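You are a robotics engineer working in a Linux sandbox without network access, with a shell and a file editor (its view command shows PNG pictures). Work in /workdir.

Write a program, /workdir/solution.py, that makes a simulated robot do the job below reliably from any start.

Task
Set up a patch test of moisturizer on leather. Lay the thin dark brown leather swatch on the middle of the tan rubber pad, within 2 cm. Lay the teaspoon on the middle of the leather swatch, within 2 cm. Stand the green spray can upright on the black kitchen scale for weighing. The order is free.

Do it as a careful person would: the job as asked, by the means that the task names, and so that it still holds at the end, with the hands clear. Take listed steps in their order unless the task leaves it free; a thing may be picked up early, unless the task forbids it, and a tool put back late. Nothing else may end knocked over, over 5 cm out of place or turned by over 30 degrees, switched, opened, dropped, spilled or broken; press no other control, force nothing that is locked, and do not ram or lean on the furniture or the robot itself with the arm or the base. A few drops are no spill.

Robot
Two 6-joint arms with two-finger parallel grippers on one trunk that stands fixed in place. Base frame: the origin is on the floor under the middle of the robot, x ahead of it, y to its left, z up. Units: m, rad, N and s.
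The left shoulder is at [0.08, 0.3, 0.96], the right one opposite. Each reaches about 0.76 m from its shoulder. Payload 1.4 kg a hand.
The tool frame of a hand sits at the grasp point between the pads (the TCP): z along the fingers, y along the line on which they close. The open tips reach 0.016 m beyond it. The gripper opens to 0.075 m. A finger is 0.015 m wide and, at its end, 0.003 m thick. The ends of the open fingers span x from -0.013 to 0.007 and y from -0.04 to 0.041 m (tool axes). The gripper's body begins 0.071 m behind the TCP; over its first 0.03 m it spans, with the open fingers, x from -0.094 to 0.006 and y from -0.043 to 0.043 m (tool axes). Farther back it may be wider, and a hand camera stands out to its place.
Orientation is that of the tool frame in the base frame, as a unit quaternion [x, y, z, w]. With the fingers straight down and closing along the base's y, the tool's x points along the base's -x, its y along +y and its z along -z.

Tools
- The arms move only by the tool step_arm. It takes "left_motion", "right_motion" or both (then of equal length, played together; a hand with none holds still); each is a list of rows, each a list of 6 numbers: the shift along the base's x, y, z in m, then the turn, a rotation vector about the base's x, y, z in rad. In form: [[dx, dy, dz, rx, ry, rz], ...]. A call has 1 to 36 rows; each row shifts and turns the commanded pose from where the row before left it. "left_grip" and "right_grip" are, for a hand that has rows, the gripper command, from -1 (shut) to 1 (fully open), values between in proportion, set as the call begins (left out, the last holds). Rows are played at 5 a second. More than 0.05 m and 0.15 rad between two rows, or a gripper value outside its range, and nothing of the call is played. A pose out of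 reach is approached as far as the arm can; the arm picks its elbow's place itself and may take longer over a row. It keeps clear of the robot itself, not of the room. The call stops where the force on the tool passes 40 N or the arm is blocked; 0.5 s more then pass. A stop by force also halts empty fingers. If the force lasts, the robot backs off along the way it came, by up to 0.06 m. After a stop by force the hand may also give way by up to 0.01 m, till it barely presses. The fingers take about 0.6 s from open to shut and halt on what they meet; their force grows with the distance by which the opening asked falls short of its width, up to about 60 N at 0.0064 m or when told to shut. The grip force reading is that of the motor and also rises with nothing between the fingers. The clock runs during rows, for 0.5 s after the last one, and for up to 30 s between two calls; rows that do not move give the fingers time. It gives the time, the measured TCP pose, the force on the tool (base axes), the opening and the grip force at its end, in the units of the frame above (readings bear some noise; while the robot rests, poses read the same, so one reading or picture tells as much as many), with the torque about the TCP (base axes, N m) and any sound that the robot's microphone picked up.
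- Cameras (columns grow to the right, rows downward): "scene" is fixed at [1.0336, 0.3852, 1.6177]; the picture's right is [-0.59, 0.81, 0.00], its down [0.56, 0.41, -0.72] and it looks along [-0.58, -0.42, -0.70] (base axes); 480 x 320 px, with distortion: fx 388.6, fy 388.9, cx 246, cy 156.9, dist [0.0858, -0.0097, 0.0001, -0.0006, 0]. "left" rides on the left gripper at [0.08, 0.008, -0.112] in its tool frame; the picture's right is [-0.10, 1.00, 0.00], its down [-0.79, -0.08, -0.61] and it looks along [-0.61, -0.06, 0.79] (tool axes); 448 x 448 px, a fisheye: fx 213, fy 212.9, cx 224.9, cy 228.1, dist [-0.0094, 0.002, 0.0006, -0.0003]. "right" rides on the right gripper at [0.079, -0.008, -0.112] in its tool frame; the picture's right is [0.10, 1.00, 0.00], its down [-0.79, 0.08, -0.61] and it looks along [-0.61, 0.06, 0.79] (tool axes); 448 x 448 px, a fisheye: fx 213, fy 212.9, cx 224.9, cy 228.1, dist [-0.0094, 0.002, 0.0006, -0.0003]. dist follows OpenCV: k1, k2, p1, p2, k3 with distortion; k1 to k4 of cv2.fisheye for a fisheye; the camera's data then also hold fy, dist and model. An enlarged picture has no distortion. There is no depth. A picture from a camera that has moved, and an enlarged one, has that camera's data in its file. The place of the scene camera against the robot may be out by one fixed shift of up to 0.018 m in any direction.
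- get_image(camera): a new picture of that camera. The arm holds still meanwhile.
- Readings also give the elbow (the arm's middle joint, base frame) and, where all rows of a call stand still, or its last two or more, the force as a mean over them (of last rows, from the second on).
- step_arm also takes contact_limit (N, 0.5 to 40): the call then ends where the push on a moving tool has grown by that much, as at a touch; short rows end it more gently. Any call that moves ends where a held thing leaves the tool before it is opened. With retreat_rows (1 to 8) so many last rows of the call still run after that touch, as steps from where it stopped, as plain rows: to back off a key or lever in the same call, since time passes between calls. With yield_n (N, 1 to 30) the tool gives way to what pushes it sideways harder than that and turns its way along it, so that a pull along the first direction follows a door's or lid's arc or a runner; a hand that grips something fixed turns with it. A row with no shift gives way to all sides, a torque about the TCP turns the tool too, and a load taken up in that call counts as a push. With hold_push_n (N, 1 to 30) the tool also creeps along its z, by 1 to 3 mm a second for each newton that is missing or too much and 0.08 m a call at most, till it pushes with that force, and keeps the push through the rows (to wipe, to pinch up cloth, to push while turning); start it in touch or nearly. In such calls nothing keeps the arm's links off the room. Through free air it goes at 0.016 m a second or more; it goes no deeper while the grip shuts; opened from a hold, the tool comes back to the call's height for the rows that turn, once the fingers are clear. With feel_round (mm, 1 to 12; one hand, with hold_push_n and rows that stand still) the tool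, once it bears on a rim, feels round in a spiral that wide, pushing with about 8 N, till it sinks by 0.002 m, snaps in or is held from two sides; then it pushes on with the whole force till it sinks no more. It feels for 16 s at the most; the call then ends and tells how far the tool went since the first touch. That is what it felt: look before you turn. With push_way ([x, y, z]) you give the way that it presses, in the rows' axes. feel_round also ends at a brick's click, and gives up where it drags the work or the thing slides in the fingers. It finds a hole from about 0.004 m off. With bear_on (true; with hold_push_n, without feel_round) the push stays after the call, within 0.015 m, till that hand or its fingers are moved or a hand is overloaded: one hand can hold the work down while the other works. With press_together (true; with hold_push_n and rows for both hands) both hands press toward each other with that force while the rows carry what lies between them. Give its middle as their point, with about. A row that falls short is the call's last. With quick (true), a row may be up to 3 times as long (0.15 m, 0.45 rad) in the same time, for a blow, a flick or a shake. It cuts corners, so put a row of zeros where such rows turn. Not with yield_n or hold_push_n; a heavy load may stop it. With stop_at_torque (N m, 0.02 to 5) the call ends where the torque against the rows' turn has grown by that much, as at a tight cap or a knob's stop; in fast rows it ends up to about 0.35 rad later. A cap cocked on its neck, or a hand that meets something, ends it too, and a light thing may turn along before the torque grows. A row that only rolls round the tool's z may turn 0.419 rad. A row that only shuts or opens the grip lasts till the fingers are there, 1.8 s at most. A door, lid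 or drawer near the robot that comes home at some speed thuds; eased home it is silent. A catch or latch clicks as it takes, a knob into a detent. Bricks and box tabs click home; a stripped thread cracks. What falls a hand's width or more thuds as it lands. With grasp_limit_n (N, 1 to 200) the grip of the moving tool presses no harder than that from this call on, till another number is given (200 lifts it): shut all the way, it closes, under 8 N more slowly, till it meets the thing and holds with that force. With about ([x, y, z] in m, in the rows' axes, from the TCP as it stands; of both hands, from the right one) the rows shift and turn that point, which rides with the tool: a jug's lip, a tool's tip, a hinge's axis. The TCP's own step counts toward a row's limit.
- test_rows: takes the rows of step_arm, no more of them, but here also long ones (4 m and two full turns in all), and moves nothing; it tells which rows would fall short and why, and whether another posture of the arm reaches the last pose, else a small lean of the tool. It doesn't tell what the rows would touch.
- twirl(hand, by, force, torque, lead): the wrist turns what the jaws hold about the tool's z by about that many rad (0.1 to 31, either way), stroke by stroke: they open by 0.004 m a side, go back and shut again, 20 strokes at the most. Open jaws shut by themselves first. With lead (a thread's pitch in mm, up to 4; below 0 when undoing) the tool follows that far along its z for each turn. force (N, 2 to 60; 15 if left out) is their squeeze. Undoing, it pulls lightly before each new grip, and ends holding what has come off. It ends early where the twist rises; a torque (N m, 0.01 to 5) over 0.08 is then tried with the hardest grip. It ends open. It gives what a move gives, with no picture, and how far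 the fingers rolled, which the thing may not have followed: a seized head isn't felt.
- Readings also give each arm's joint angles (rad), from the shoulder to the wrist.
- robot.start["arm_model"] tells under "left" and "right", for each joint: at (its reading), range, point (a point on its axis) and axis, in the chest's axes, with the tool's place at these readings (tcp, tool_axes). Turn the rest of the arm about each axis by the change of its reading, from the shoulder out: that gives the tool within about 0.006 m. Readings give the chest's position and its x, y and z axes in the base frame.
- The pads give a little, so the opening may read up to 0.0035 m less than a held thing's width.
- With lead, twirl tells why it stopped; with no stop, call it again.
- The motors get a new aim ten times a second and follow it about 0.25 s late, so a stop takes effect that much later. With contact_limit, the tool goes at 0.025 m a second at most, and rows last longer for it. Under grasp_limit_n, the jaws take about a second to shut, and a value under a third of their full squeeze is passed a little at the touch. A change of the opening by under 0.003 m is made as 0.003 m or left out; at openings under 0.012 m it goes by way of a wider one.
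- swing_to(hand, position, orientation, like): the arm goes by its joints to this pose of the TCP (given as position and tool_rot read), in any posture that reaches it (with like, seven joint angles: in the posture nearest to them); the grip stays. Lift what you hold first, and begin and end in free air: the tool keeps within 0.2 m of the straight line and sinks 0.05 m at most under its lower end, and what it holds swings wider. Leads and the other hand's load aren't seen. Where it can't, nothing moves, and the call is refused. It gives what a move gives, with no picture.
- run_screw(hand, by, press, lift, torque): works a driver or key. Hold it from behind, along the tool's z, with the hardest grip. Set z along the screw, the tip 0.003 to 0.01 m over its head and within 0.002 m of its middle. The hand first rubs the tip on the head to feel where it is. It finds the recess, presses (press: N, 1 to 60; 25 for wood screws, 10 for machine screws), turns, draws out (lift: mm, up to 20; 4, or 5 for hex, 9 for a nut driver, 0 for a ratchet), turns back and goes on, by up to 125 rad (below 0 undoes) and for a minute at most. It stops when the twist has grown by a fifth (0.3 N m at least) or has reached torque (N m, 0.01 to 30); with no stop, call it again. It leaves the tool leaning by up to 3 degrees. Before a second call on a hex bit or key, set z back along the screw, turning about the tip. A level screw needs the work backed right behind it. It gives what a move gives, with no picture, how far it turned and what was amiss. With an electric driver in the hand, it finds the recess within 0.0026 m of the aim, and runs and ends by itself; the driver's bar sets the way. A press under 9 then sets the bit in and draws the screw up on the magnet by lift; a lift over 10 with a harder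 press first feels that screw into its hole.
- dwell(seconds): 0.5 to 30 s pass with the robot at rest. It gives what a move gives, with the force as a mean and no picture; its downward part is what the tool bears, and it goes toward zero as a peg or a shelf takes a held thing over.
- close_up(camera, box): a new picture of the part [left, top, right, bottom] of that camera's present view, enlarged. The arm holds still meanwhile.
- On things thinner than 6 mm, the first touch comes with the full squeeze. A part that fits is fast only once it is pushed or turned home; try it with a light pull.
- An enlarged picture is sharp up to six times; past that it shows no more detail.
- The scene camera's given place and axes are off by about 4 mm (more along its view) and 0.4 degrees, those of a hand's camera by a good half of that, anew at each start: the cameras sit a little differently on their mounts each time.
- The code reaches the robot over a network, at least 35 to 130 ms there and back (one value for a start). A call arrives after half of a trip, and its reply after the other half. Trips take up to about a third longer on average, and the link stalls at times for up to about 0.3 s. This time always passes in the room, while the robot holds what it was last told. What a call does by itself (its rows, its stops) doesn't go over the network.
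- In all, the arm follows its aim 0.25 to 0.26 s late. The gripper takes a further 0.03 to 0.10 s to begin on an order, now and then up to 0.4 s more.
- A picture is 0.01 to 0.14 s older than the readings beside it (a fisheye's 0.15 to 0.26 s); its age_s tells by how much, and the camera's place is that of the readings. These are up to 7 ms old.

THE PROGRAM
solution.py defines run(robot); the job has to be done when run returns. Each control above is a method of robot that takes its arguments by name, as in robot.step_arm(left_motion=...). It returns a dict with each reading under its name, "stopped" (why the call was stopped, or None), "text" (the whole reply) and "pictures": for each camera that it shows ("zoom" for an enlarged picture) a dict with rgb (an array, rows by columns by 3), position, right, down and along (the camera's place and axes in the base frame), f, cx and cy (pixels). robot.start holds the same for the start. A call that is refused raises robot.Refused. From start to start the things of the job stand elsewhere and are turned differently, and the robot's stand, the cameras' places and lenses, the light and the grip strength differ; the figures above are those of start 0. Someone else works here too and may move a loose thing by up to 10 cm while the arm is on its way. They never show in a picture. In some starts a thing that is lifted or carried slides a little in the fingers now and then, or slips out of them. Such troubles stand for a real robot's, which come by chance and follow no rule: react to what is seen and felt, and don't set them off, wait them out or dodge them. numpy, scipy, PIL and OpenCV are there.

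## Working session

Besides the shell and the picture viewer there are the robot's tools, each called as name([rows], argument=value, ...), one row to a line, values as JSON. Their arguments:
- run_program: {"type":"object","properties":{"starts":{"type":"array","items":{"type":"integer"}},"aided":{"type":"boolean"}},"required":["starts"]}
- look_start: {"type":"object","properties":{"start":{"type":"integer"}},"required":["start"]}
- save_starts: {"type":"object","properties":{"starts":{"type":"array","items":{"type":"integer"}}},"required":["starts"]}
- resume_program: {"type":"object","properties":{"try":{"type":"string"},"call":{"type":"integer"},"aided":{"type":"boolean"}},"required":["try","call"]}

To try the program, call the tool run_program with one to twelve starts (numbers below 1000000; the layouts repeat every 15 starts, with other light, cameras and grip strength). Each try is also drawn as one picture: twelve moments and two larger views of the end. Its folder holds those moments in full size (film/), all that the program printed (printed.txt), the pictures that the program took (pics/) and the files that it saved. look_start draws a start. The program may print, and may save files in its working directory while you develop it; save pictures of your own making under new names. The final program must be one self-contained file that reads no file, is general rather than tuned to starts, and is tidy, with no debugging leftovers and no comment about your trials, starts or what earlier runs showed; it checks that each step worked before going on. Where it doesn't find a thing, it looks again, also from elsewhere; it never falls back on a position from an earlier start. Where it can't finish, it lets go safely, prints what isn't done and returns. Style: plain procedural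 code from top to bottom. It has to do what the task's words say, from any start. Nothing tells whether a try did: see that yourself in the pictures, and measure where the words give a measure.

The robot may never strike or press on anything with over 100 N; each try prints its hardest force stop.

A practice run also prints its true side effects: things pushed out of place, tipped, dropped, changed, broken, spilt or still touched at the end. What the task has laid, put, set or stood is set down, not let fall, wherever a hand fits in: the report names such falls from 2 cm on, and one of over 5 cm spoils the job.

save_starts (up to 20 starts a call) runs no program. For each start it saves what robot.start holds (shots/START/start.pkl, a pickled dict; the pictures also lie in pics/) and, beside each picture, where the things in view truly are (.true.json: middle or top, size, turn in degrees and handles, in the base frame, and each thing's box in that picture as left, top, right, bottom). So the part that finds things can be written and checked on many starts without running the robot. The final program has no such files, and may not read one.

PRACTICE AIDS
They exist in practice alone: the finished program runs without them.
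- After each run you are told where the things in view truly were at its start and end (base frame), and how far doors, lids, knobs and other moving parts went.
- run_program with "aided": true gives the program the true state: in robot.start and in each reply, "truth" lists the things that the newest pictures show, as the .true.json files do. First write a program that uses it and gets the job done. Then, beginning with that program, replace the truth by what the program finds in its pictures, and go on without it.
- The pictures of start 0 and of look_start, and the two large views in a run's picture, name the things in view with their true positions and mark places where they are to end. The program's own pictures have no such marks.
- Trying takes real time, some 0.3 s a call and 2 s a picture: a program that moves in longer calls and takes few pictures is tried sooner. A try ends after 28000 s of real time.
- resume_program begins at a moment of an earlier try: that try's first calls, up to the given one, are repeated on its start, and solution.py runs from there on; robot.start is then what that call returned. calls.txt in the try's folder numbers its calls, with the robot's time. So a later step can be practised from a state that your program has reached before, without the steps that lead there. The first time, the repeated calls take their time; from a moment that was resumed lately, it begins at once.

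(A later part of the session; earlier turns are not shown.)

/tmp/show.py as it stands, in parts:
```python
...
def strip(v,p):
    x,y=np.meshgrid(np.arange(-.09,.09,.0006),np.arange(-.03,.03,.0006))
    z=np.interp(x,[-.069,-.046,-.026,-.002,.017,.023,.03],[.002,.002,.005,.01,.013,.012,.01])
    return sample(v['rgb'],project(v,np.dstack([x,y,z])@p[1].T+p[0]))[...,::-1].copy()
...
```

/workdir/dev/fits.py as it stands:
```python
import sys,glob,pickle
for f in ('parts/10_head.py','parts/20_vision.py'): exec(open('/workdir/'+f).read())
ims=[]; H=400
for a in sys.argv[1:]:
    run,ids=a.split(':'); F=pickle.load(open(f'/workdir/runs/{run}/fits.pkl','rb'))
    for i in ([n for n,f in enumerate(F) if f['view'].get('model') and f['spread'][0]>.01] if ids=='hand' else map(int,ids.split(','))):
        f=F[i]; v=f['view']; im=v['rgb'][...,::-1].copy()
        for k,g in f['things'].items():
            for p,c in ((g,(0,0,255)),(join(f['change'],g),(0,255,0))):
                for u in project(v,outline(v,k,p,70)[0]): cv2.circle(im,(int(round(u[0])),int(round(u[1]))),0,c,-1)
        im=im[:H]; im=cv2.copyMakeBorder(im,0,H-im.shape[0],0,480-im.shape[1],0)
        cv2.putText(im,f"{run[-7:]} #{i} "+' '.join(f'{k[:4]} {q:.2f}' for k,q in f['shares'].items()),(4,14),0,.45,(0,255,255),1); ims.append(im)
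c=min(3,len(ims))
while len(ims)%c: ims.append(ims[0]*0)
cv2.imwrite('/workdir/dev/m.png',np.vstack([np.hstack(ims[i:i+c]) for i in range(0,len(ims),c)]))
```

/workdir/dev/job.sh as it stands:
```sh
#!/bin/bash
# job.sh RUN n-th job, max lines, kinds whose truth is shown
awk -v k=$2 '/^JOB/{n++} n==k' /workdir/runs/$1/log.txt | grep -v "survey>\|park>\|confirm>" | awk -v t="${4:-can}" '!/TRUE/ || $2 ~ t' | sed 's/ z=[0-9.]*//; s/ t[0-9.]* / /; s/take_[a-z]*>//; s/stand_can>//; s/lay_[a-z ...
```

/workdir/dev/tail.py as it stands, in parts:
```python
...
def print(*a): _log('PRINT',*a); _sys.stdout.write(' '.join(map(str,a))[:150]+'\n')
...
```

run_program(starts=[816,313,525,532,108,74,608,504,418,103,16,802], aided=true)

```text
start 816: the program ran to its end; ended at 109 s after 78 calls; force stops 0; side effects: none; picture: runs/058_start816/film.png
truly, at the start (base frame, m): dry leather swatch middle [0.46, -0.12, 1.01], turned -90.0 degrees; silicone swatch pad middle [0.438, 0.092, 0.92], turned 22.0 degrees; teaspoon middle [0.449, 0.321, 0.921], turned 0.0 degrees; aloe moisturizer spray middle [0.462, -0.291, 1.009], turned 63.0 degrees; kitchen scale pan top [0.714, -0.082, 0.932], turned 0.0 degrees; aloe spray collar middle [0.462, -0.291, 1.111], turned to 0.0 degrees (shut 0.0, open 35.0); aloe spray button middle [0.462, -0.291, 1.126], slid to -0.0 (shut 0.0, open 0.004); cotton bud pot middle [0.46, -0.12, 0.961], turned -90.0 degrees
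truly, at the end (base frame, m): dry leather swatch middle [0.44, 0.097, 0.927], turned -82.0 degrees; silicone swatch pad middle [0.438, 0.092, 0.92], turned 22.0 degrees; teaspoon middle [0.449, 0.321, 0.921], turned 0.0 degrees; aloe moisturizer spray middle [0.717, -0.086, 1.027], turned 80.0 degrees; kitchen scale pan top [0.714, -0.082, 0.932], turned 0.0 degrees; cotton bud pot middle [0.46, -0.12, 0.962], turned -90.0 degrees; envelope middle [0.695, 0.335, 0.914], its own corners [[0.605, 0.43, 0.914], [0.687, 0.204, 0.917], [0.785, 0.24, 0.917], [0.703, 0.466, 0.914]], 100% lying open
truly, parts that move: aloe spray collar turns from 0 (shut) to 35 (open) degrees: 0 at the start, 0 to 0 on the way, 0 at the end; aloe spray button slides from 0 (shut) to 4 (open) mm: -0 at the start, -0 to -0 on the way, -0 at the end; kitchen scale tare button slides from 0 (shut) to 2 (open) mm: -0 at the start, -0 to -0 on the way, -0 at the end

start 313: the program ran to its end; ended at 130 s after 111 calls; force stops 0; side effects: none; picture: runs/058_start313/film.png
truly, at the start (base frame, m): dry leather swatch middle [0.46, -0.07, 1.01], turned -90.0 degrees; silicone swatch pad middle [0.455, 0.137, 0.92], turned 102.0 degrees; teaspoon middle [0.459, 0.371, 0.921], turned 0.0 degrees; aloe moisturizer spray middle [0.41, -0.192, 1.009], turned -149.0 degrees; kitchen scale pan top [0.68, -0.065, 0.932], turned 0.0 degrees; aloe spray collar middle [0.41, -0.192, 1.111], turned to 0.0 degrees (shut 0.0, open 35.0); aloe spray button middle [0.41, -0.192, 1.126], slid to -0.0 (shut 0.0, open 0.004); cotton bud pot middle [0.46, -0.07, 0.961], turned -90.0 degrees; envelope middle [0.695, 0.385, 0.914], its own corners [[0.605, 0.48, 0.914],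 [0.687, 0.254, 0.917], [0.785, 0.29, 0.917], [0.703, 0.516, 0.914]], 100% lying open
truly, at the end (base frame, m): dry leather swatch middle [0.455, 0.14, 0.927], turned -67.0 degrees; silicone swatch pad middle [0.455, 0.137, 0.92], turned 102.0 degrees; teaspoon middle [0.459, 0.371, 0.921], turned 0.0 degrees; aloe moisturizer spray middle [0.686, -0.062, 1.027], turned -137.0 degrees; kitchen scale pan top [0.68, -0.065, 0.932], turned 0.0 degrees; cotton bud pot middle [0.46, -0.07, 0.962], turned -90.0 degrees; envelope middle [0.695, 0.385, 0.914], its own corners [[0.605, 0.48, 0.914], [0.687, 0.254, 0.917], [0.785, 0.29, 0.917], [0.703, 0.516, 0.914]], 100% lying open
truly, parts that move: aloe spray collar turns from 0 (shut) to 35 (open) degrees: 0 at the start, 0 to 0 on the way, 0 at the end; aloe spray button slides from 0 (shut) to 4 (open) mm: -0 at the start, -0 to -0 on the way, -0 at the end; kitchen scale tare button slides from 0 (shut) to 2 (open) mm: -0 at the start, -0 to -0 on the way, -0 at the end

start 525: the program ran to its end; ended at 228 s after 229 calls; force stops 0; side effects: none; picture: runs/058_start525/film.png
truly, at the start (base frame, m): dry leather swatch middle [0.61, -0.07, 1.01], turned -90.0 degrees; silicone swatch pad middle [0.522, 0.104, 0.92], turned 172.0 degrees; teaspoon middle [0.616, 0.264, 0.921], turned 0.0 degrees; aloe moisturizer spray middle [0.666, -0.235, 1.009], turned 87.0 degrees; kitchen scale pan top [0.744, -0.032, 0.932], turned 0.0 degrees; cotton bud pot middle [0.61, -0.07, 0.961], turned -90.0 degrees; aloe spray collar middle [0.666, -0.235, 1.111], turned to 0.0 degrees (shut 0.0, open 35.0); aloe spray button middle [0.666, -0.235, 1.126], slid to -0.0 (shut 0.0,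 open 0.004); kitchen scale middle [0.744, -0.05, 0.923], turned 0.0 degrees
truly, at the end (base frame, m): dry leather swatch middle [0.522, 0.099, 0.927], turned -46.0 degrees; silicone swatch pad middle [0.522, 0.104, 0.92], turned 172.0 degrees; teaspoon middle [0.616, 0.264, 0.921], turned 0.0 degrees; aloe moisturizer spray middle [0.745, -0.043, 1.027], turned 123.0 degrees; kitchen scale pan top [0.744, -0.032, 0.932], turned 0.0 degrees
truly, parts that move: aloe spray collar turns from 0 (shut) to 35 (open) degrees: 0 at the start, 0 to 0 on the way, 0 at the end; aloe spray button slides from 0 (shut) to 4 (open) mm: -0 at the start, -0 to -0 on the way, -0 at the end; kitchen scale tare button slides from 0 (shut) to 2 (open) mm: -0 at the start, -0 to -0 on the way, -0 at the end
the swatch has been moved

start 532: the program ran to its end; ended at 140 s after 90 calls; force stops 0; side effects: none; picture: runs/058_start532/film.png
truly, at the start (base frame, m): dry leather swatch middle [0.61, -0.27, 1.01], turned -90.0 degrees; silicone swatch pad middle [0.549, -0.07, 0.92], turned 80.0 degrees; teaspoon middle [0.561, 0.15, 0.921], turned 0.0 degrees; aloe moisturizer spray middle [0.612, -0.43, 1.009], turned 142.0 degrees; kitchen scale pan top [0.83, -0.186, 0.932], turned 0.0 degrees; cotton bud pot middle [0.61, -0.27, 0.961], turned -90.0 degrees; aloe spray collar middle [0.612, -0.43, 1.111], turned to 0.0 degrees (shut 0.0, open 35.0); aloe spray button middle [0.612, -0.43, 1.126], slid to -0.0 (shut 0.0, open 0.004); kitchen scale middle [0.83, -0.204, 0.923], turned 0.0 degrees
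truly, at the end (base frame, m): dry leather swatch middle [0.551, -0.066, 0.927], turned -83.0 degrees; silicone swatch pad middle [0.549, -0.07, 0.92], turned 80.0 degrees; teaspoon middle [0.561, 0.15, 0.921], turned 0.0 degrees; aloe moisturizer spray middle [0.824, -0.175, 1.027], turned 154.0 degrees; kitchen scale pan top [0.83, -0.186, 0.932], turned 0.0 degrees; cotton bud pot middle [0.61, -0.27, 0.962], turned -90.0 degrees
truly, parts that move: aloe spray collar turns from 0 (shut) to 35 (open) degrees: 0 at the start, 0 to 0 on the way, 0 at the end; aloe spray button slides from 0 (shut) to 4 (open) mm: -0 at the start, -0 to -0 on the way, -0 at the end; kitchen scale tare button slides from 0 (shut) to 2 (open) mm: -0 at the start, -0 to -0 on the way, -0 at the end

start 108: the program ran to its end; ended at 116 s after 83 calls; force stops 0; side effects: none; picture: runs/058_start108/film.png
truly, at the start (base frame, m): dry leather swatch middle [0.61, -0.07, 1.01], turned -90.0 degrees; silicone swatch pad middle [0.54, 0.117, 0.92], turned -82.0 degrees; teaspoon middle [0.561, 0.407, 0.921], turned 0.0 degrees; aloe moisturizer spray middle [0.561, -0.272, 1.009], turned 38.0 degrees; kitchen scale pan top [0.751, -0.032, 0.932], turned 0.0 degrees; aloe spray collar middle [0.561, -0.272, 1.111], turned to 0.0 degrees (shut 0.0, open 35.0); aloe spray button middle [0.561, -0.272, 1.126], slid to -0.0 (shut 0.0, open 0.004); cotton bud pot middle [0.61, -0.07, 0.961], turned -90.0 degrees
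truly, at the end (base frame, m): dry leather swatch middle [0.537, 0.118, 0.927], turned -83.0 degrees; silicone swatch pad middle [0.54, 0.117, 0.92], turned -82.0 degrees; teaspoon middle [0.561, 0.407, 0.921], turned 0.0 degrees; aloe moisturizer spray middle [0.737, -0.05, 1.027], turned 86.0 degrees; kitchen scale pan top [0.751, -0.032, 0.932], turned 0.0 degrees; cotton bud pot middle [0.61, -0.07, 0.962], turned -90.0 degrees
truly, parts that move: aloe spray collar turns from 0 (shut) to 35 (open) degrees: 0 at the start, 0 to 0 on the way, 0 at the end; aloe spray button slides from 0 (shut) to 4 (open) mm: -0 at the start, -0 to -0 on the way, -0 at the end; kitchen scale tare button slides from 0 (shut) to 2 (open) mm: -0 at the start, -0 to -0 on the way, -0 at the end

start 74: the program ran to its end; ended at 178 s after 134 calls; force stops 0; side effects: none; picture: runs/058_start74/film.png
truly, at the start (base frame, m): dry leather swatch middle [0.46, -0.22, 1.01], turned -90.0 degrees; silicone swatch pad middle [0.466, -0.006, 0.92], turned 126.0 degrees; teaspoon middle [0.483, 0.19, 0.921], turned 0.0 degrees; aloe moisturizer spray middle [0.444, -0.46, 1.009], turned 70.0 degrees; kitchen scale pan top [0.68, -0.231, 0.932], turned 0.0 degrees; aloe spray collar middle [0.444, -0.46, 1.111], turned to 0.0 degrees (shut 0.0, open 35.0); aloe spray button middle [0.444, -0.46, 1.126], slid to -0.0 (shut 0.0, open 0.004); cotton bud pot middle [0.46, -0.22, 0.961], turned -90.0 degrees; envelope middle [0.695, 0.235, 0.914], its own corners [[0.605, 0.33, 0.914], [0.687, 0.104, 0.917], [0.785, 0.14, 0.917], [0.703, 0.366, 0.914]], 100% lying open
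truly, at the end (base frame, m): dry leather swatch middle [0.47, -0.018, 0.927], turned -88.0 degrees; silicone swatch pad middle [0.466, -0.006, 0.92], turned 126.0 degrees; teaspoon middle [0.483, 0.19, 0.921], turned 0.0 degrees; aloe moisturizer spray middle [0.683, -0.236, 1.027], turned 107.0 degrees; kitchen scale pan top [0.68, -0.231, 0.932], turned 0.0 degrees; cotton bud pot middle [0.46, -0.22, 0.962], turned -90.0 degrees; aloe spray collar middle [0.683, -0.236, 1.129], turned to 0.0 degrees (shut 0.0, open 35.0); aloe spray button middle [0.683, -0.236, 1.144], slid to -0.0 (shut 0.0, open 0.004); kitchen scale middle [0.68, -0.249, 0.923], turned 0.0 degrees; envelope middle [0.695, 0.235, 0.914], its own corners [[0.605, 0.33, 0.914], [0.687, 0.104, 0.917], [0.785, 0.14, 0.917], [0.703, 0.366, 0.914]], 100% lying open
truly, parts that move: aloe spray collar turns from 0 (shut) to 35 (open) degrees: 0 at the start, 0 to 0 on the way, 0 at the end; aloe spray button slides from 0 (shut) to 4 (open) mm: -0 at the start, -0 to -0 on the way, -0 at the end; kitchen scale tare button slides from 0 (shut) to 2 (open) mm: -0 at the start, -0 to -0 on the way, -0 at the end
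the swatch has slipped out of the left hand

start 608: the program ran to its end; ended at 124 s after 118 calls; force stops 0; side effects: none; picture: runs/058_start608/film.png
truly, at the start (base frame, m): dry leather swatch middle [0.61, -0.17, 1.01], turned -90.0 degrees; silicone swatch pad middle [0.558, 0.035, 0.92], turned 111.0 degrees; teaspoon middle [0.609, 0.298, 0.921], turned 0.0 degrees; aloe moisturizer spray middle [0.57, -0.382, 1.009], turned 98.0 degrees; kitchen scale pan top [0.83, -0.163, 0.932], turned 0.0 degrees; cotton bud pot middle [0.61, -0.17, 0.961], turned -90.0 degrees; aloe spray collar middle [0.57, -0.382, 1.111], turned to 0.0 degrees (shut 0.0, open 35.0); aloe spray button middle [0.57, -0.382, 1.126], slid to -0.0 (shut 0.0, open 0.004); envelope middle [0.845, 0.285, 0.914], its own corners [[0.755, 0.38, 0.914], [0.837, 0.154, 0.917], [0.935, 0.19, 0.917], [0.853, 0.416, 0.914]], 100% lying open
truly, at the end (base frame, m): dry leather swatch middle [0.559, 0.04, 0.927], turned -66.0 degrees; silicone swatch pad middle [0.558, 0.035, 0.92], turned 111.0 degrees; teaspoon middle [0.609, 0.298, 0.921], turned 0.0 degrees; aloe moisturizer spray middle [0.8, -0.185, 1.027], turned 131.0 degrees; kitchen scale pan top [0.83, -0.163, 0.932], turned 0.0 degrees
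truly, parts that move: aloe spray collar turns from 0 (shut) to 35 (open) degrees: 0 at the start, 0 to 0 on the way, 0 at the end; aloe spray button slides from 0 (shut) to 4 (open) mm: -0 at the start, -0 to -0 on the way, -0 at the end; kitchen scale tare button slides from 0 (shut) to 2 (open) mm: -0 at the start, -0 to -0 on the way, -0 at the end

start 504: the program ran to its end; ended at 114 s after 79 calls; force stops 0; side effects: none; picture: runs/058_start504/film.png
truly, at the start (base frame, m): dry leather swatch middle [0.51, -0.07, 1.01], turned -90.0 degrees; silicone swatch pad middle [0.512, 0.235, 0.92], turned -67.0 degrees; teaspoon middle [0.44, 0.449, 0.921], turned 0.0 degrees; aloe moisturizer spray middle [0.569, -0.302, 1.009], turned -76.0 degrees; kitchen scale pan top [0.73, 0.011, 0.932], turned 0.0 degrees; aloe spray collar middle [0.569, -0.302, 1.111], turned to 0.0 degrees (shut 0.0, open 35.0); aloe spray button middle [0.569, -0.302, 1.126], slid to -0.0 (shut 0.0, open 0.004); cotton bud pot middle [0.51, -0.07, 0.961], turned -90.0 degrees
truly, at the end (base frame, m): dry leather swatch middle [0.515, 0.238, 0.927], turned -59.0 degrees; silicone swatch pad middle [0.512, 0.235, 0.92], turned -67.0 degrees; teaspoon middle [0.44, 0.449, 0.921], turned 0.0 degrees; aloe moisturizer spray middle [0.707, -0.014, 1.027], turned -35.0 degrees; kitchen scale pan top [0.73, 0.011, 0.932], turned 0.0 degrees; cotton bud pot middle [0.51, -0.07, 0.962], turned -90.0 degrees
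truly, parts that move: aloe spray collar turns from 0 (shut) to 35 (open) degrees: 0 at the start, 0 to 0 on the way, 0 at the end; aloe spray button slides from 0 (shut) to 4 (open) mm: -0 at the start, -0 to -0 on the way, -0 at the end; kitchen scale tare button slides from 0 (shut) to 2 (open) mm: -0 at the start, -0 to -0 on the way, -0 at the end

start 418: the program ran to its end; ended at 131 s after 109 calls; force stops 0; side effects: none; picture: runs/058_start418/film.png
truly, at the start (base frame, m): dry leather swatch middle [0.46, -0.07, 1.01], turned -90.0 degrees; silicone swatch pad middle [0.455, 0.137, 0.92], turned 102.0 degrees; teaspoon middle [0.459, 0.371, 0.921], turned 0.0 degrees; aloe moisturizer spray middle [0.41, -0.192, 1.009], turned -149.0 degrees; kitchen scale pan top [0.68, -0.065, 0.932], turned 0.0 degrees; aloe spray collar middle [0.41, -0.192, 1.111], turned to 0.0 degrees (shut 0.0, open 35.0); aloe spray button middle [0.41, -0.192, 1.126], slid to -0.0 (shut 0.0, open 0.004); cotton bud pot middle [0.46, -0.07, 0.961], turned -90.0 degrees; envelope middle [0.695, 0.385, 0.914], its own corners [[0.605, 0.48, 0.914], [0.687, 0.254, 0.917], [0.785, 0.29, 0.917], [0.703, 0.516, 0.914]], 100% lying open
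truly, at the end (base frame, m): dry leather swatch middle [0.453, 0.131, 0.927], turned -63.0 degrees; silicone swatch pad middle [0.455, 0.137, 0.92], turned 101.0 degrees; teaspoon middle [0.459, 0.371, 0.921], turned 0.0 degrees; aloe moisturizer spray middle [0.688, -0.063, 1.027], turned -148.0 degrees; kitchen scale pan top [0.68, -0.065, 0.932], turned 0.0 degrees; envelope middle [0.695, 0.385, 0.914], its own corners [[0.605, 0.48, 0.914], [0.687, 0.254, 0.917], [0.785, 0.29, 0.917], [0.703, 0.516, 0.914]], 100% lying open
truly, parts that move: aloe spray collar turns from 0 (shut) to 35 (open) degrees: 0 at the start, 0 to 0 on the way, 0 at the end; aloe spray button slides from 0 (shut) to 4 (open) mm: -0 at the start, -0 to -0 on the way, -0 at the end; kitchen scale tare button slides from 0 (shut) to 2 (open) mm: -0 at the start, -0 to -0 on the way, -0 at the end

start 103: the program ran to its end; ended at 130 s after 103 calls; force stops 0; side effects: none; picture: runs/058_start103/film.png
truly, at the start (base frame, m): dry leather swatch middle [0.46, -0.07, 1.01], turned -90.0 degrees; silicone swatch pad middle [0.455, 0.137, 0.92], turned 102.0 degrees; teaspoon middle [0.459, 0.371, 0.921], turned 0.0 degrees; aloe moisturizer spray middle [0.41, -0.192, 1.009], turned -149.0 degrees; kitchen scale pan top [0.68, -0.065, 0.932], turned 0.0 degrees; aloe spray collar middle [0.41, -0.192, 1.111], turned to 0.0 degrees (shut 0.0, open 35.0); aloe spray button middle [0.41, -0.192, 1.126], slid to -0.0 (shut 0.0, open 0.004); cotton bud pot middle [0.46, -0.07, 0.961], turned -90.0 degrees; envelope middle [0.695, 0.385, 0.914], its own corners [[0.605, 0.48, 0.914], [0.687, 0.254, 0.917], [0.785, 0.29, 0.917], [0.703, 0.516, 0.914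]], 100% lying open
truly, at the end (base frame, m): dry leather swatch middle [0.453, 0.133, 0.927], turned -53.0 degrees; silicone swatch pad middle [0.455, 0.137, 0.92], turned 101.0 degrees; teaspoon middle [0.459, 0.371, 0.921], turned 0.0 degrees; aloe moisturizer spray middle [0.686, -0.066, 1.028], turned -144.0 degrees; kitchen scale pan top [0.68, -0.065, 0.932], turned 0.0 degrees; cotton bud pot middle [0.46, -0.07, 0.962], turned -90.0 degrees; envelope middle [0.695, 0.385, 0.914], its own corners [[0.605, 0.48, 0.914], [0.687, 0.254, 0.917], [0.785, 0.29, 0.917], [0.703, 0.516, 0.914]], 100% lying open
truly, parts that move: aloe spray collar turns from 0 (shut) to 35 (open) degrees: 0 at the start, 0 to 0 on the way, 0 at the end; aloe spray button slides from 0 (shut) to 4 (open) mm: -0 at the start, -0 to -0 on the way, -0 at the end; kitchen scale tare button slides from 0 (shut) to 2 (open) mm: -0 at the start, -0 to -0 on the way, -0 at the end

start 16: the program ran to its end; ended at 119 s after 84 calls; force stops 0; side effects: none; picture: runs/058_start16/film.png
truly, at the start (base frame, m): dry leather swatch middle [0.61, -0.17, 1.01], turned -90.0 degrees; silicone swatch pad middle [0.549, 0.004, 0.92], turned -38.0 degrees; teaspoon middle [0.533, 0.32, 0.921], turned 0.0 degrees; aloe moisturizer spray middle [0.683, -0.366, 1.009], turned 10.0 degrees; kitchen scale pan top [0.782, -0.132, 0.932], turned 0.0 degrees; cotton bud pot middle [0.61, -0.17, 0.961], turned -90.0 degrees; aloe spray collar middle [0.683, -0.366, 1.111], turned to 0.0 degrees (shut 0.0, open 35.0); aloe spray button middle [0.683, -0.366, 1.126], slid to -0.0 (shut 0.0, open 0.004); kitchen scale middle [0.782, -0.15, 0.923], turned 0.0 degrees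; kitchen scale tare button middle [0.837, -0.236, 0.933], slid to -0.0 (shut 0.0, open 0.002); envelope middle [0.845, 0.285, 0.914], its own corners [[0.755, 0.38, 0.914], [0.837, 0.154, 0.917], [0.935, 0.19, 0.917], [0.853, 0.416, 0.914]], 100% lying open
truly, at the end (base frame, m): dry leather swatch middle [0.548, 0.001, 0.927], turned -65.0 degrees; silicone swatch pad middle [0.549, 0.004, 0.92], turned -38.0 degrees; teaspoon middle [0.533, 0.32, 0.921], turned 0.0 degrees; aloe moisturizer spray middle [0.76, -0.152, 1.027], turned 58.0 degrees; kitchen scale pan top [0.782, -0.132, 0.932], turned 0.0 degrees; cotton bud pot middle [0.61, -0.17, 0.962], turned -90.0 degrees
truly, parts that move: aloe spray collar turns from 0 (shut) to 35 (open) degrees: 0 at the start, 0 to 0 on the way, 0 at the end; aloe spray button slides from 0 (shut) to 4 (open) mm: -0 at the start, -0 to -0 on the way, -0 at the end; kitchen scale tare button slides from 0 (shut) to 2 (open) mm: -0 at the start, -0 to -0 on the way, -0 at the end

start 802: the program ran to its end; ended at 138 s after 117 calls; force stops 0; side effects: none; picture: runs/058_start802/film.png
truly, at the start (base frame, m): dry leather swatch middle [0.61, -0.27, 1.01], turned -90.0 degrees; silicone swatch pad middle [0.549, -0.07, 0.92], turned 80.0 degrees; teaspoon middle [0.561, 0.15, 0.921], turned 0.0 degrees; aloe moisturizer spray middle [0.612, -0.43, 1.009], turned 142.0 degrees; kitchen scale pan top [0.83, -0.186, 0.932], turned 0.0 degrees; cotton bud pot middle [0.61, -0.27, 0.961], turned -90.0 degrees; aloe spray collar middle [0.612, -0.43, 1.111], turned to 0.0 degrees (shut 0.0, open 35.0); aloe spray button middle [0.612, -0.43, 1.126], slid to -0.0 (shut 0.0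, open 0.004); kitchen scale middle [0.83, -0.204, 0.923], turned 0.0 degrees
truly, at the end (base frame, m): dry leather swatch middle [0.549, -0.069, 0.927], turned -92.0 degrees; silicone swatch pad middle [0.549, -0.07, 0.92], turned 80.0 degrees; teaspoon middle [0.561, 0.15, 0.921], turned 0.0 degrees; aloe moisturizer spray middle [0.809, -0.19, 1.027], turned 155.0 degrees; kitchen scale pan top [0.83, -0.186, 0.932], turned 0.0 degrees; cotton bud pot middle [0.61, -0.27, 0.962], turned -90.0 degrees
truly, parts that move: aloe spray collar turns from 0 (shut) to 35 (open) degrees: 0 at the start, 0 to 0 on the way, 0 at the end; aloe spray button slides from 0 (shut) to 4 (open) mm: -0 at the start, -0 to -0 on the way, -0 at the end; kitchen scale tare button slides from 0 (shut) to 2 (open) mm: -0 at the start, -0 to -0 on the way, -0 at the end
```

```bash
cd /workdir && for d in runs/058_*; do echo -n "${d:14}: "; grep CONF $d/log.txt | cut -c6- | tr '\n' ';'; echo; done; dev/job.sh 058_start74 1 48 swatch 150; echo; dev/job.sh 058_start525 1 40 swatch 150;  grep -E "FOUND|JOB|PRINT" runs/058_start525/log.txt | cut -c1-60 | tr '\n' ' '
```

```text
103: 0.76 1;0.74 0;
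108: 0.92 0;0.92 0;
16: 0.89 0;0.9 0;
313: 0.9 0;0.89 0;
418: 0.86 0;0.78 0;
504: 0.79 0;0.79 0;
525: 0.71 0;0.7 0;0.73 1;0.74 1;0.74 1;0.5 21;0.72 1;0.59 14;0.73 0;0.49 27;0.75 1;0.64 0;0.64 0;0.68 1;0.64 0;0.36 41;0.59 9;0.68 1;0.65 0;0.62 9;0.68 1;
532: 0.84 1;0.87 0;
608: 0.96 0;0.92 0;
74: 0.84 0;0.88 0;
802: 0.84 1;0.86 0;
816: 0.81 0;0.83 0;
JOB swatch {'pad': '[460 4 914]', 'scale': '[674 -242 914]', 'swatch': '[452 -213 1009]', 'pot': '[452 -213 914]', 'can': '[435 -454 914]', 'spoon': '
c9 travel l n22 d=[51 -471 -20] p=[354 -121 1064] F=[2.0, -2.1, 0.2] gap=0.0/42.4 
  fit#7 zoom measure>measure>fits_both_ways swatch=1.00 at [447 -218 1003] d=[-4 -6 -6] rot=[ 0.   0.  -0.2]
  fit#8 zoom measure>measure>fits_both_ways swatch=0.89 at [447 -219 1003] d=[-1 -1 -1] rot=[ 0.   0.  -0.3]
  fit#9 hand locate_hand pad=1.01 scale=0.34 swatch=0.66 can=0.94 spoon=0.00 at [233 -98 1070] d=[15 7 13] rot=[-4.   4.  -1.2]
  fit#10 hand locate_hand swatch=0.50 at [459 -218 1014] d=[-1 -4 0] rot=[-0.1 -0.1  0.2]
c12 move l n5 d=[19 -8 -49] p=[359 -128 1003] F=[-2.4, 2.8, 1.8] gap=0.0605/0.1 
c13 move l n2 d=[2 -1 7] p=[360 -130 1010] F=[-2.4, 1.9, 1.2] gap=0.0605/0.0 
  fit#11 zoom measure>measure>fits_both_ways swatch=1.00 at [448 -218 1004] d=[-4 -5 -5] rot=[ 0.   0.  -0.4]
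  fit#12 zoom measure>measure>fits_both_ways swatch=0.90 at [446 -219 1003] d=[-1 -1 -1] rot=[ 0.   0.  -0.1]
c15 move l n7 d=[38 -34 0] p=[399 -163 1017] F=[-3.3, 3.1, 1.1] gap=0.0605/0.0 
c16 move l n2 d=[-1 0 -7] p=[399 -164 1012] F=[-0.6, 0.8, 1.0] gap=0.0605/0.1 
c17 move l n2 d=[-1 1 -2] p=[399 -164 1009] F=[0.9, -0.3, 0.4] gap=0.0605/0.1 
  fit#13 zoom measure>measure>fits_both_ways swatch=0.88 at [448 -217 1005] d=[-3 -4 -4] rot=[ 0.   0.  -0.6]
  fit#14 zoom measure>measure>fits_both_ways swatch=0.82 at [448 -218 1004] d=[-1 -1 -1] rot=[ 0.   0.  -0.1]
c19 grip l n7 d=[0 0 0] p=[399 -164 1011] F=[0.64, -0.89, 0.07] gap=0.001/55.5 
    TRUE swatch [0.46, -0.22, 1.011] -90.0 1 [1.008, 1.013]
c20 move l n4 d=[0 0 40] p=[398 -163 1029] F=[-0.4, -0.8, -3.0] gap=0.001/54.9 
    TRUE swatch [0.459, -0.219, 1.023] -90.0 3 [1.016, 1.03]
c21 move l n3 d=[1 -1 22] p=[400 -164 1049] F=[-0.2, 0.3, -3.0] gap=0.001/54.8 
    TRUE swatch [0.46, -0.222, 1.046] -90.0 1 [1.043, 1.049]
c22 travel l n21 d=[0 198 -38] p=[399 33 1029] F=[-0.8, -1.1, 2.2] gap=0.0/39.7 stopped in row 21 (left hand): the held thing left the tool
    TRUE swatch [0.521, -0.029, 0.927] -77.0 0 [0.926, 0.928]
PRINT the swatch has slipped out of the left hand
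c23  l n3 d=[0 0 0] p=[399 33 1029] F=[-0.21, -0.04, -0.48] gap=0.024/0.0 
c24 withdraw>move l n7 d=[-58 28 31] p=[343 60 1064] F=[2.8, -0.5, 0.5] gap=0.024/0.1 
  fit#15 zoom measure>measure>fits_both_ways pad=0.73 at [459 3 913] d=[-1 -1 -1] rot=[ 0.  0. -0.]
FOUND scene pad ('[460 4 914]', 125)
  fit#16 zoom measure>measure>fits_both_ways scale=0.90 at [672 -247 910] d=[-2 -5 -4] rot=[0.  0.  0.1]
FOUND scene scale ('[674 -243 914]', 0)
  fit#17 zoom measure>measure>fits_both_ways swatch=0.37 at [463 2 935] d=[1 -1 9] rot=[0.  0.  1.4]
  fit#18 zoom measure>measure>fits_both_ways swatch=0.61 at [469 -29 928] d=[6 -31 -8] rot=[ 0.   0.  -5.1]
  fit#19 zoom measure>measure>fits_both_ways swatch=0.52 at [556 35 1003] d=[-4 9 -3] rot=[0.  0.  3.9]
  fit#20 zoom measure>measure>fits_both_ways swatch=0.49 at [556 36 1004] d=[1 1 2] rot=[0.  0.  0.3]
  fit#21 zoom measure>measure>fits_both_ways swatch=0.98 at [511 -23 920] d=[5 -10 -6] rot=[0.  0.  0.4]
  fit#22 zoom measure>measure>fits_both_ways swatch=0.83 at [511 -23 920] d=[-0 -0 -0] rot=[ 0.   0.  -0.4]
FOUND scene swatch ('[515 -19 926]', 13)
  fit#23 zoom measure>measure>fits_both_ways can=0.84 at [443 -442 922] d=[7 12 8] rot=[ 0.   0.  -0.3]
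FOUND scene can ('[435 -455 914]', -1)
  fit#24 zoom measure>measure>fits_both_ways spoon=1.00 at [477 201 912] d=[-1 -1 -2] rot=[ 3.5  0.6 -0.2]
  fit#25 zoom measure>measure>fits_both_ways spoon=0.41 at [480 199 911] d=[3 -2 -1] rot=[-7.4 -1.6  0.7]
FOUND scene spoon ('[479 201 914]', 0)

JOB swatch {'pad': '[542 105 914]', 'scale': '[768 -50 914]', 'swatch': '[633 -70 1009]', 'pot': '[633 -70 914]', 'can': '[691 -237 914]', 'spoon': '[
c17 travel l n19 d=[220 -347 -20] p=[524 4 1066] F=[1.0, 0.4, 2.1] gap=0.0/41.9 
c18 travel>move l n2 d=[-2 -2 -6] p=[522 2 1061] F=[-0.1, 1.5, 3.1] gap=0.0/42.3 
  fit#14 zoom measure>measure>fits_both_ways swatch=0.93 at [633 -70 1009] d=[-0 0 -0] rot=[0.  0.  0.1]
  fit#15 zoom measure>measure>fits_both_ways swatch=0.79 at [630 -72 1012] d=[-3 -2 3] rot=[ 0.  0. -1.]
  fit#16 hand locate_hand pad=0.67 scale=0.45 swatch=0.66 can=0.55 spoon=0.00 at [378 11 1052] d=[-8 16 -2] rot=[-3.7 -1.2 -4.6]
  fit#17 hand locate_hand swatch=0.46 at [618 -79 1018] d=[-1 -2 1] rot=[ 0.1 -0.1 -0.1]
c21 move l n5 d=[-2 -2 -49] p=[529 -6 1007] F=[-0.1, -1.2, 2.3] gap=0.0599/0.1 
    TRUE swatch [0.61, -0.056, 1.01] -76.0 0 [1.009, 1.011]
c22 move l n2 d=[0 3 3] p=[529 -4 1010] F=[0.6, -1.2, 2.1] gap=0.0599/0.1 
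  fit#18 zoom measure>measure>fits_both_ways swatch=0.93 at [634 -56 1009] d=[0 15 -0] rot=[ 0.   0.  13.8]
  fit#19 zoom measure>measure>fits_both_ways swatch=0.79 at [633 -56 1010] d=[-1 -1 1] rot=[ 0.   0.  -0.6]
PRINT the swatch has been moved
c24  l n3 d=[0 0 0] p=[529 -4 1010] F=[0.2, -0.5, 1.27] gap=0.0749/0.0 
c25 withdraw>move l n7 d=[-54 35 20] p=[476 31 1019] F=[3.7, -2.5, -1.0] gap=0.0749/0.1 
  fit#20 zoom measure>measure>fits_both_ways pad=0.97 at [543 103 913] d=[0 -2 -1] rot=[0.  0.  0.2]
FOUND scene pad ('[542 103 914]', 172)
  fit#21 zoom measure>measure>fits_both_ways scale=0.51 at [770 -48 912] d=[2 1 -2] rot=[ 0.   0.  -0.2]
  fit#22 zoom measure>measure>fits_both_ways scale=0.51 at [770 -48 912] d=[4 -1 -1] rot=[0.  0.  0.8]
  fit#23 zoom measure>measure>fits_both_ways scale=0.44 at [731 -38 926] d=[-11 -2 12] rot=[0.  0.  0.6]
  fit#24 zoom measure>measure>fits_both_ways scale=0.24 at [791 -127 913] d=[5 -3 -0] rot=[ 0.   0.  -4.1]
  fit#25 zoom measure>measure>fits_both_ways scale=0.29 at [450 -328 910] d=[-0 -1 -3] rot=[0.  0.  0.4]
  fit#26 zoom measure>measure>fits_both_ways scale=0.26 at [785 -156 910] d=[0 -1 -4] rot=[ 0.  0. -7.]
  fit#27 zoom measure>measure>fits_both_ways scale=0.20 at [490 -324 913] d=[-1 -2 -0] rot=[ 0.   0.  -1.8]
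FOUND scene scale ('[768 -49 914]', -1)
  fit#28 zoom measure>measure>fits_both_ways swatch=0.95 at [633 -56 1009] d=[0 0 -0] rot=[0.  0.  0.4]
  fit#29 zoom measure>measure>fits_both_ways swatch=0.77 at [631 -57 1011] d=[-2 -1 2] rot=[ 0.   0.  -1.1]
FOUND scene swatch ('[633 -56 1009]', 15)
  fit#30 zoom measure>measure>fits_both_ways can=0.82 at [683 -241 921] d=[-7 -4 7] rot=[ 0.   0.  -1.4]
FOUND scene can ('[690 -237 914]', -3)
  fit#31 zoom measure>measure>fits_both_ways spoon=0.88 at [635 262 915] d=[-0 -1 1] rot=[-3.9 -1.6 -2. ]
  fit#32 zoom measure>measure>fits_both_ways spoon=0.53 at [636 263 914] d=[1 1 -0] rot=[-17.6 -10.5   2.6]
FOUND scene spoon ('[636 263 914]', 1)
FOUND scene pad ('[542 105 914]', 172) FOUND scene scale ('[768 -50 914]', -1) FOUND scene swatch ('[633 -70 1009]', 0) FOUND scene can ('[691 -237 914]', -2) FOUND scene spoon ('[636 263 914]', 1) JOB swatch {'pad': '[542 105 914]', 'scale': '[768 -50 914]' PRINT the swatch has been moved FOUND scene pad ('[542 103 914]', 172) FOUND scene scale ('[768 -49 914]', -1) FOUND scene swatch ('[633 -56 1009]', 15) FOUND scene can ('[690 -237 914]', -3) FOUND scene spoon ('[636 263 914]', 1) JOB swatch {'pad': '[542 103 914]', 'scale': '[768 -49 914]' FOUND scene pad ('[542 102 914]', 172) FOUND scene scale ('[768 -50 914]', -1) FOUND scene swatch ('[529 87 926]', 44) FOUND scene can ('[690 -238 914]', -4) FOUND scene spoon ('[637 263 914]', 1) JOB swatch {'pad': '[542 102 914]', 'scale': '[768 -50 914]' FOUND scene pad ('[542 102 914]', 172) FOUND scene scale ('[768 -50 914]', -1) FOUND scene swatch ('[541 97 926]', 44) FOUND scene can ('[690 -237 914]', -5) FOUND scene spoon ('[637 263 914]', 0) JOB can {'pad': '[542 102 914]', 'scale': '[768 -50 914]', ' FOUND scene pad ('[542 102 914]', 172) FOUND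 scene scale ('[770 -50 914]', 0) FOUND scene swatch ('[541 98 926]', 43) FOUND scene can ('[770 -42 932]', 33) FOUND scene spoon ('[637 263 914]', 0) JOB spoon {'pad': '[542 102 914]', 'scale': '[770 -50 914]', 
```

View /workdir/runs/058_start74/film.png

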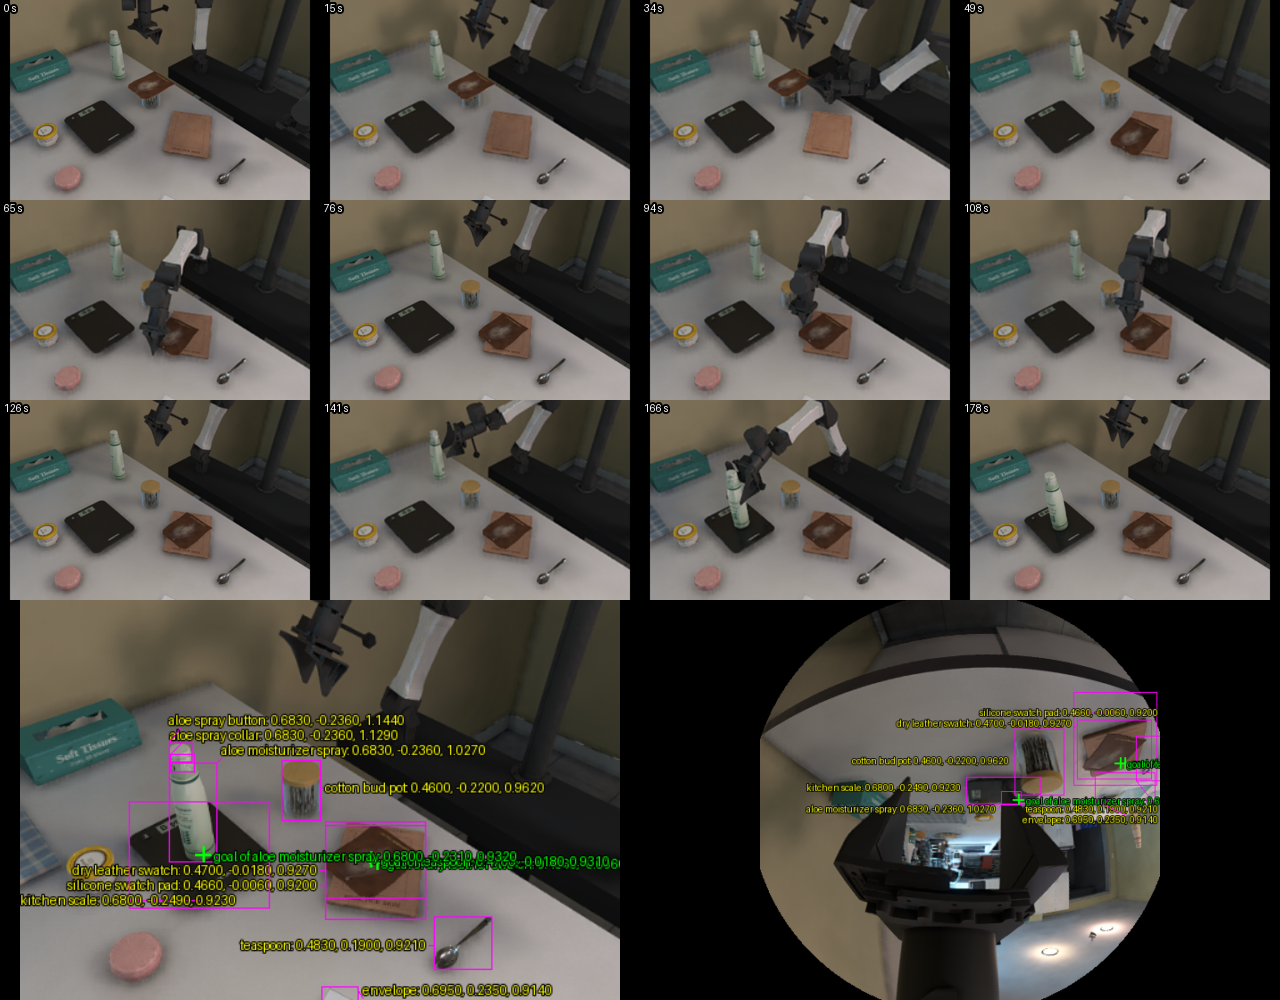

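```bash
cd /workdir && grep -H "has been moved" runs/*/printed.txt | grep swatch; ls runs/058_start525/pics | grep png | sed -n 18,30p | tr '\n' ' '; dev/job.sh 058_start525 2 42 swatch 140 | grep -v "measure>"; python3 - <<'E'
from PIL import Image
import glob
P=sorted(glob.glob('/workdir/runs/058_start525/pics/*.png'))[17:20]
W=Image.new('RGB',(640*3,640))
for k,p in enumerate(P):
    im=Image.open(p); s=640/max(im.size); W.paste(im.resize((int(im.width*s),int(im.height*s)),Image.BICUBIC),(640*k,0))
W.save('/workdir/dev/m.png')
E
```

```text
runs/046_start532/printed.txt:the swatch has been moved
runs/046_start709/printed.txt:the swatch has been moved
runs/058_start525/printed.txt:the swatch has been moved
028_zoom.png 033_scene.png 034_zoom.png 035_zoom.png 036_zoom.png 037_zoom.png 038_zoom.png 039_zoom.png 040_zoom.png 041_zoom.png 042_zoom.png 043_zoom.png 044_zoom.png JOB swatch {'pad': '[542 103 914]', 'scale': '[768 -49 914]', 'swatch': '[633 -56 1009]', 'pot': '[633 -56 914]', 'can': '[690 -237 914]', '
c39 travel r n28 d=[296 344 -22] p=[528 -135 1065] F=[0.7, -0.5, 1.8] gap=0.0/40.0 
  fit#35 hand locate_hand pad=0.51 scale=0.35 swatch=0.38 can=0.44 spoon=0.00 at [432 -227 1072] d=[-25 26 3] rot=[-2.4 -0.7 -2.3]
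  fit#36 hand locate_hand swatch=0.24 at [619 -45 1005] d=[3 -4 -1] rot=[ 0.1 -0.   0.1]
c42 move r n6 d=[-7 24 -56] p=[542 -127 1011] F=[-0.2, -0.1, 3.1] gap=0.0605/0.0 
c44 move r n6 d=[44 18 -1] p=[582 -108 1010] F=[-3.5, -2.1, 1.3] gap=0.0605/0.1 
    TRUE swatch [0.612, -0.055, 1.01] -76.0 0 [1.009, 1.011]
c45 move r n2 d=[4 -1 -0] p=[587 -109 1010] F=[-3.6, -0.7, 2.0] gap=0.0605/0.0 
    TRUE swatch [0.615, -0.055, 1.01] -74.0 0 [1.009, 1.011]
```

View /workdir/dev/m.png

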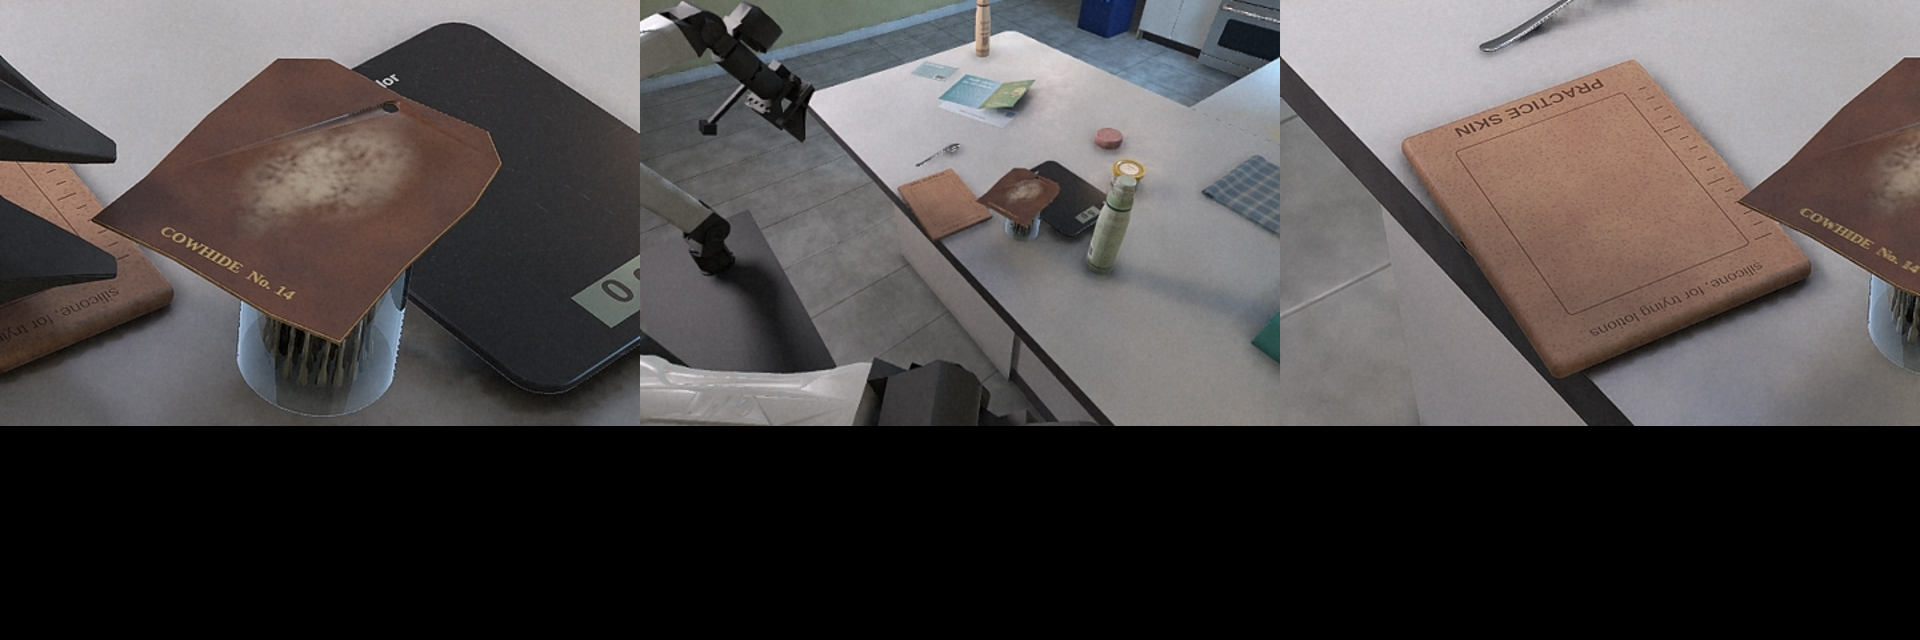

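```bash
cd /workdir && for r in 046_start532 046_start709; do grep -B9 -m1 "swatch has been moved" runs/$r/log.txt | grep -v "TRUE [cps][apco]" | cut -c1-150; echo; done; python3 - <<'E'
import glob,re,numpy as np
n=0
for p in sorted(glob.glob('/workdir/runs/0[2-9]*/log.txt')):
    T=None;last=''
    for l in open(p):
        if re.match(r'c\d+ ',l): last=l; n+='take_swatch>grip' in l
        m=re.match(r'\s+TRUE swatch \[([^\]]*)\] (\S+) (\S+)',l)
        if m:
            v=np.array([float(x) for x in m[1].split(',')]+[float(m[2])/1e3])
            if T is not None and 'take_swatch' in last and 'grip' not in last and np.abs(v-T).max()>.0015: print(p[14:-8],np.round((v-T)*1e3),last[:60].strip())
            T=v
print(n)
E
ls dev/t4*.py dev/t3*.py; grep -l plan_swatch_grip dev/t*.py
```

```text
  fit#189 hand find>measure>fits_both_ways spoon=0.29 at [553 172 914] d=[1 2 0] rot=[  5.2 -10.1   0.5]
FOUND left spoon ('[553 170 914]', -2)
  fit#190 hand search>measure>fits_both_ways spoon=0.89 at [553 170 914] d=[-0 0 0] rot=[ 0.1 -3.8  2.5]
  fit#191 hand search>measure>fits_both_ways spoon=0.29 at [553 172 914] d=[0 2 -0] rot=[ 4.8 -9.8  0.6]
c63 t186.4 search>park>travel l n8 d=[-181 87 51] p=[290 375 1089] z=1.0784 F=[3.5, -0.4, 1.7] gap=0.075/0.1 
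JOB swatch {'pad': '[532 -57 914]', 'scale': '[813 -190 914]', 'swatch': '[594 -262 1009]', 'pot': '[594 -262 914]', 'can': '[593 -425 914]', 'spoon':
c64 t192.5 take_swatch>travel l n25 d=[194 -556 -29] p=[480 -178 1062] z=1.0522 F=[-2.5, 4.3, 1.9] gap=0.0/46.3 
  fit#192 zoom confirm>measure>fits_both_ways swatch=0.84 at [584 -275 994] d=[-10 -13 -15] rot=[ 0.   0.  -1.2]
  fit#193 zoom confirm>measure>fits_both_ways swatch=0.90 at [581 -280 991] d=[-2 -5 -4] rot=[ 0.   0.  -1.3]
PRINT the swatch has been moved

  fit#115 hand find>measure>fits_both_ways spoon=0.21 at [537 316 914] d=[2 1 -0] rot=[ 1.2 -4.3 -2.4]
FOUND left spoon ('[535 315 914]', 0)
  fit#116 hand search>measure>fits_both_ways spoon=0.90 at [535 315 914] d=[1 0 -0] rot=[-0.2  1.3  0.1]
  fit#117 hand search>measure>fits_both_ways spoon=0.22 at [537 316 914] d=[2 1 -0] rot=[ 1.1 -4.3 -2.4]
c77 t128.1 search>park>travel l n7 d=[-182 44 35] p=[320 344 1081] z=1.0797 F=[3.2, -0.4, 4.1] gap=0.0751/0.1 
JOB swatch {'pad': '[443 111 914]', 'scale': '[704 -138 914]', 'swatch': '[476 -135 1009]', 'pot': '[476 -135 914]', 'can': '[464 -332 914]', 'spoon':
c78 t132.9 take_swatch>travel l n20 d=[47 -399 -21] p=[365 -54 1064] z=1.0629 F=[-0.4, 1.3, -0.3] gap=0.0/41.5 
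  fit#118 zoom confirm>measure>fits_both_ways swatch=0.82 at [480 -118 1001] d=[4 16 -8] rot=[0.  0.  0.5]
  fit#119 zoom confirm>measure>fits_both_ways swatch=0.72 at [479 -119 1002] d=[-1 -0 1] rot=[ 0.  0. -1.]
PRINT the swatch has been moved

026_start92 [ 3. -6.  0.  5.] c122 t113.6 take_swatch>move l n5 d=[-0 -15 -46] p=[456 -72
026_start92 [ 1. -2.  0.  2.] c124 t115.9 take_swatch>move l n3 d=[-2 -0 -26] p=[457 -76 1
058_start525 [ 0. 14.  0. 14.] c21 t32.0 take_swatch>move l n5 d=[-2 -2 -49] p=[529 -6 1007
058_start525 [2. 1. 0. 0.] c44 t60.2 take_swatch>move r n6 d=[44 18 -1] p=[582 -108 101
058_start525 [3. 0. 0. 2.] c45 t61.2 take_swatch>move r n2 d=[4 -1 -0] p=[587 -109 1010
137
dev/t3.py
dev/t30.py
dev/t31.py
dev/t32.py
dev/t33.py
dev/t34.py
dev/t35.py
dev/t36.py
dev/t37.py
dev/t38.py
dev/t39.py
dev/t4.py
dev/t40.py
dev/t41.py
dev/t42.py
dev/t43.py
dev/t44.py
dev/t45.py
dev/t46.py
dev/t47.py
dev/t48.py
dev/t49.py
dev/t33.py
dev/t8.py
```

```bash
cd /workdir && python3 dev/fits.py 058_start525:16,35,36 && python3 -c "
from PIL import Image
im=Image.open('dev/m.png'); im.resize((im.width*4//3,im.height*4//3),Image.BICUBIC).save('dev/m.png')"; grep -h -A1 "take_swatch>locate_hand pad\|take_swatch>locate_hand sca" runs/0[3-9]*/log.txt | grep -o "locate_hand swatch=[0-9.]*" | cut -d= -f2 | sort -n | awk '{a[NR]=$1}END{for(i=1;i<=NR;i+=int(NR/25))printf a[i]" "; print NR}'
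```

```text
0.08 0.10 0.10 0.13 0.40 0.43 0.48 0.49 0.50 0.52 0.52 0.53 0.55 0.56 0.57 0.58 0.59 0.62 0.62 0.63 0.65 0.66 0.73 0.84 0.84 0.92 78
```

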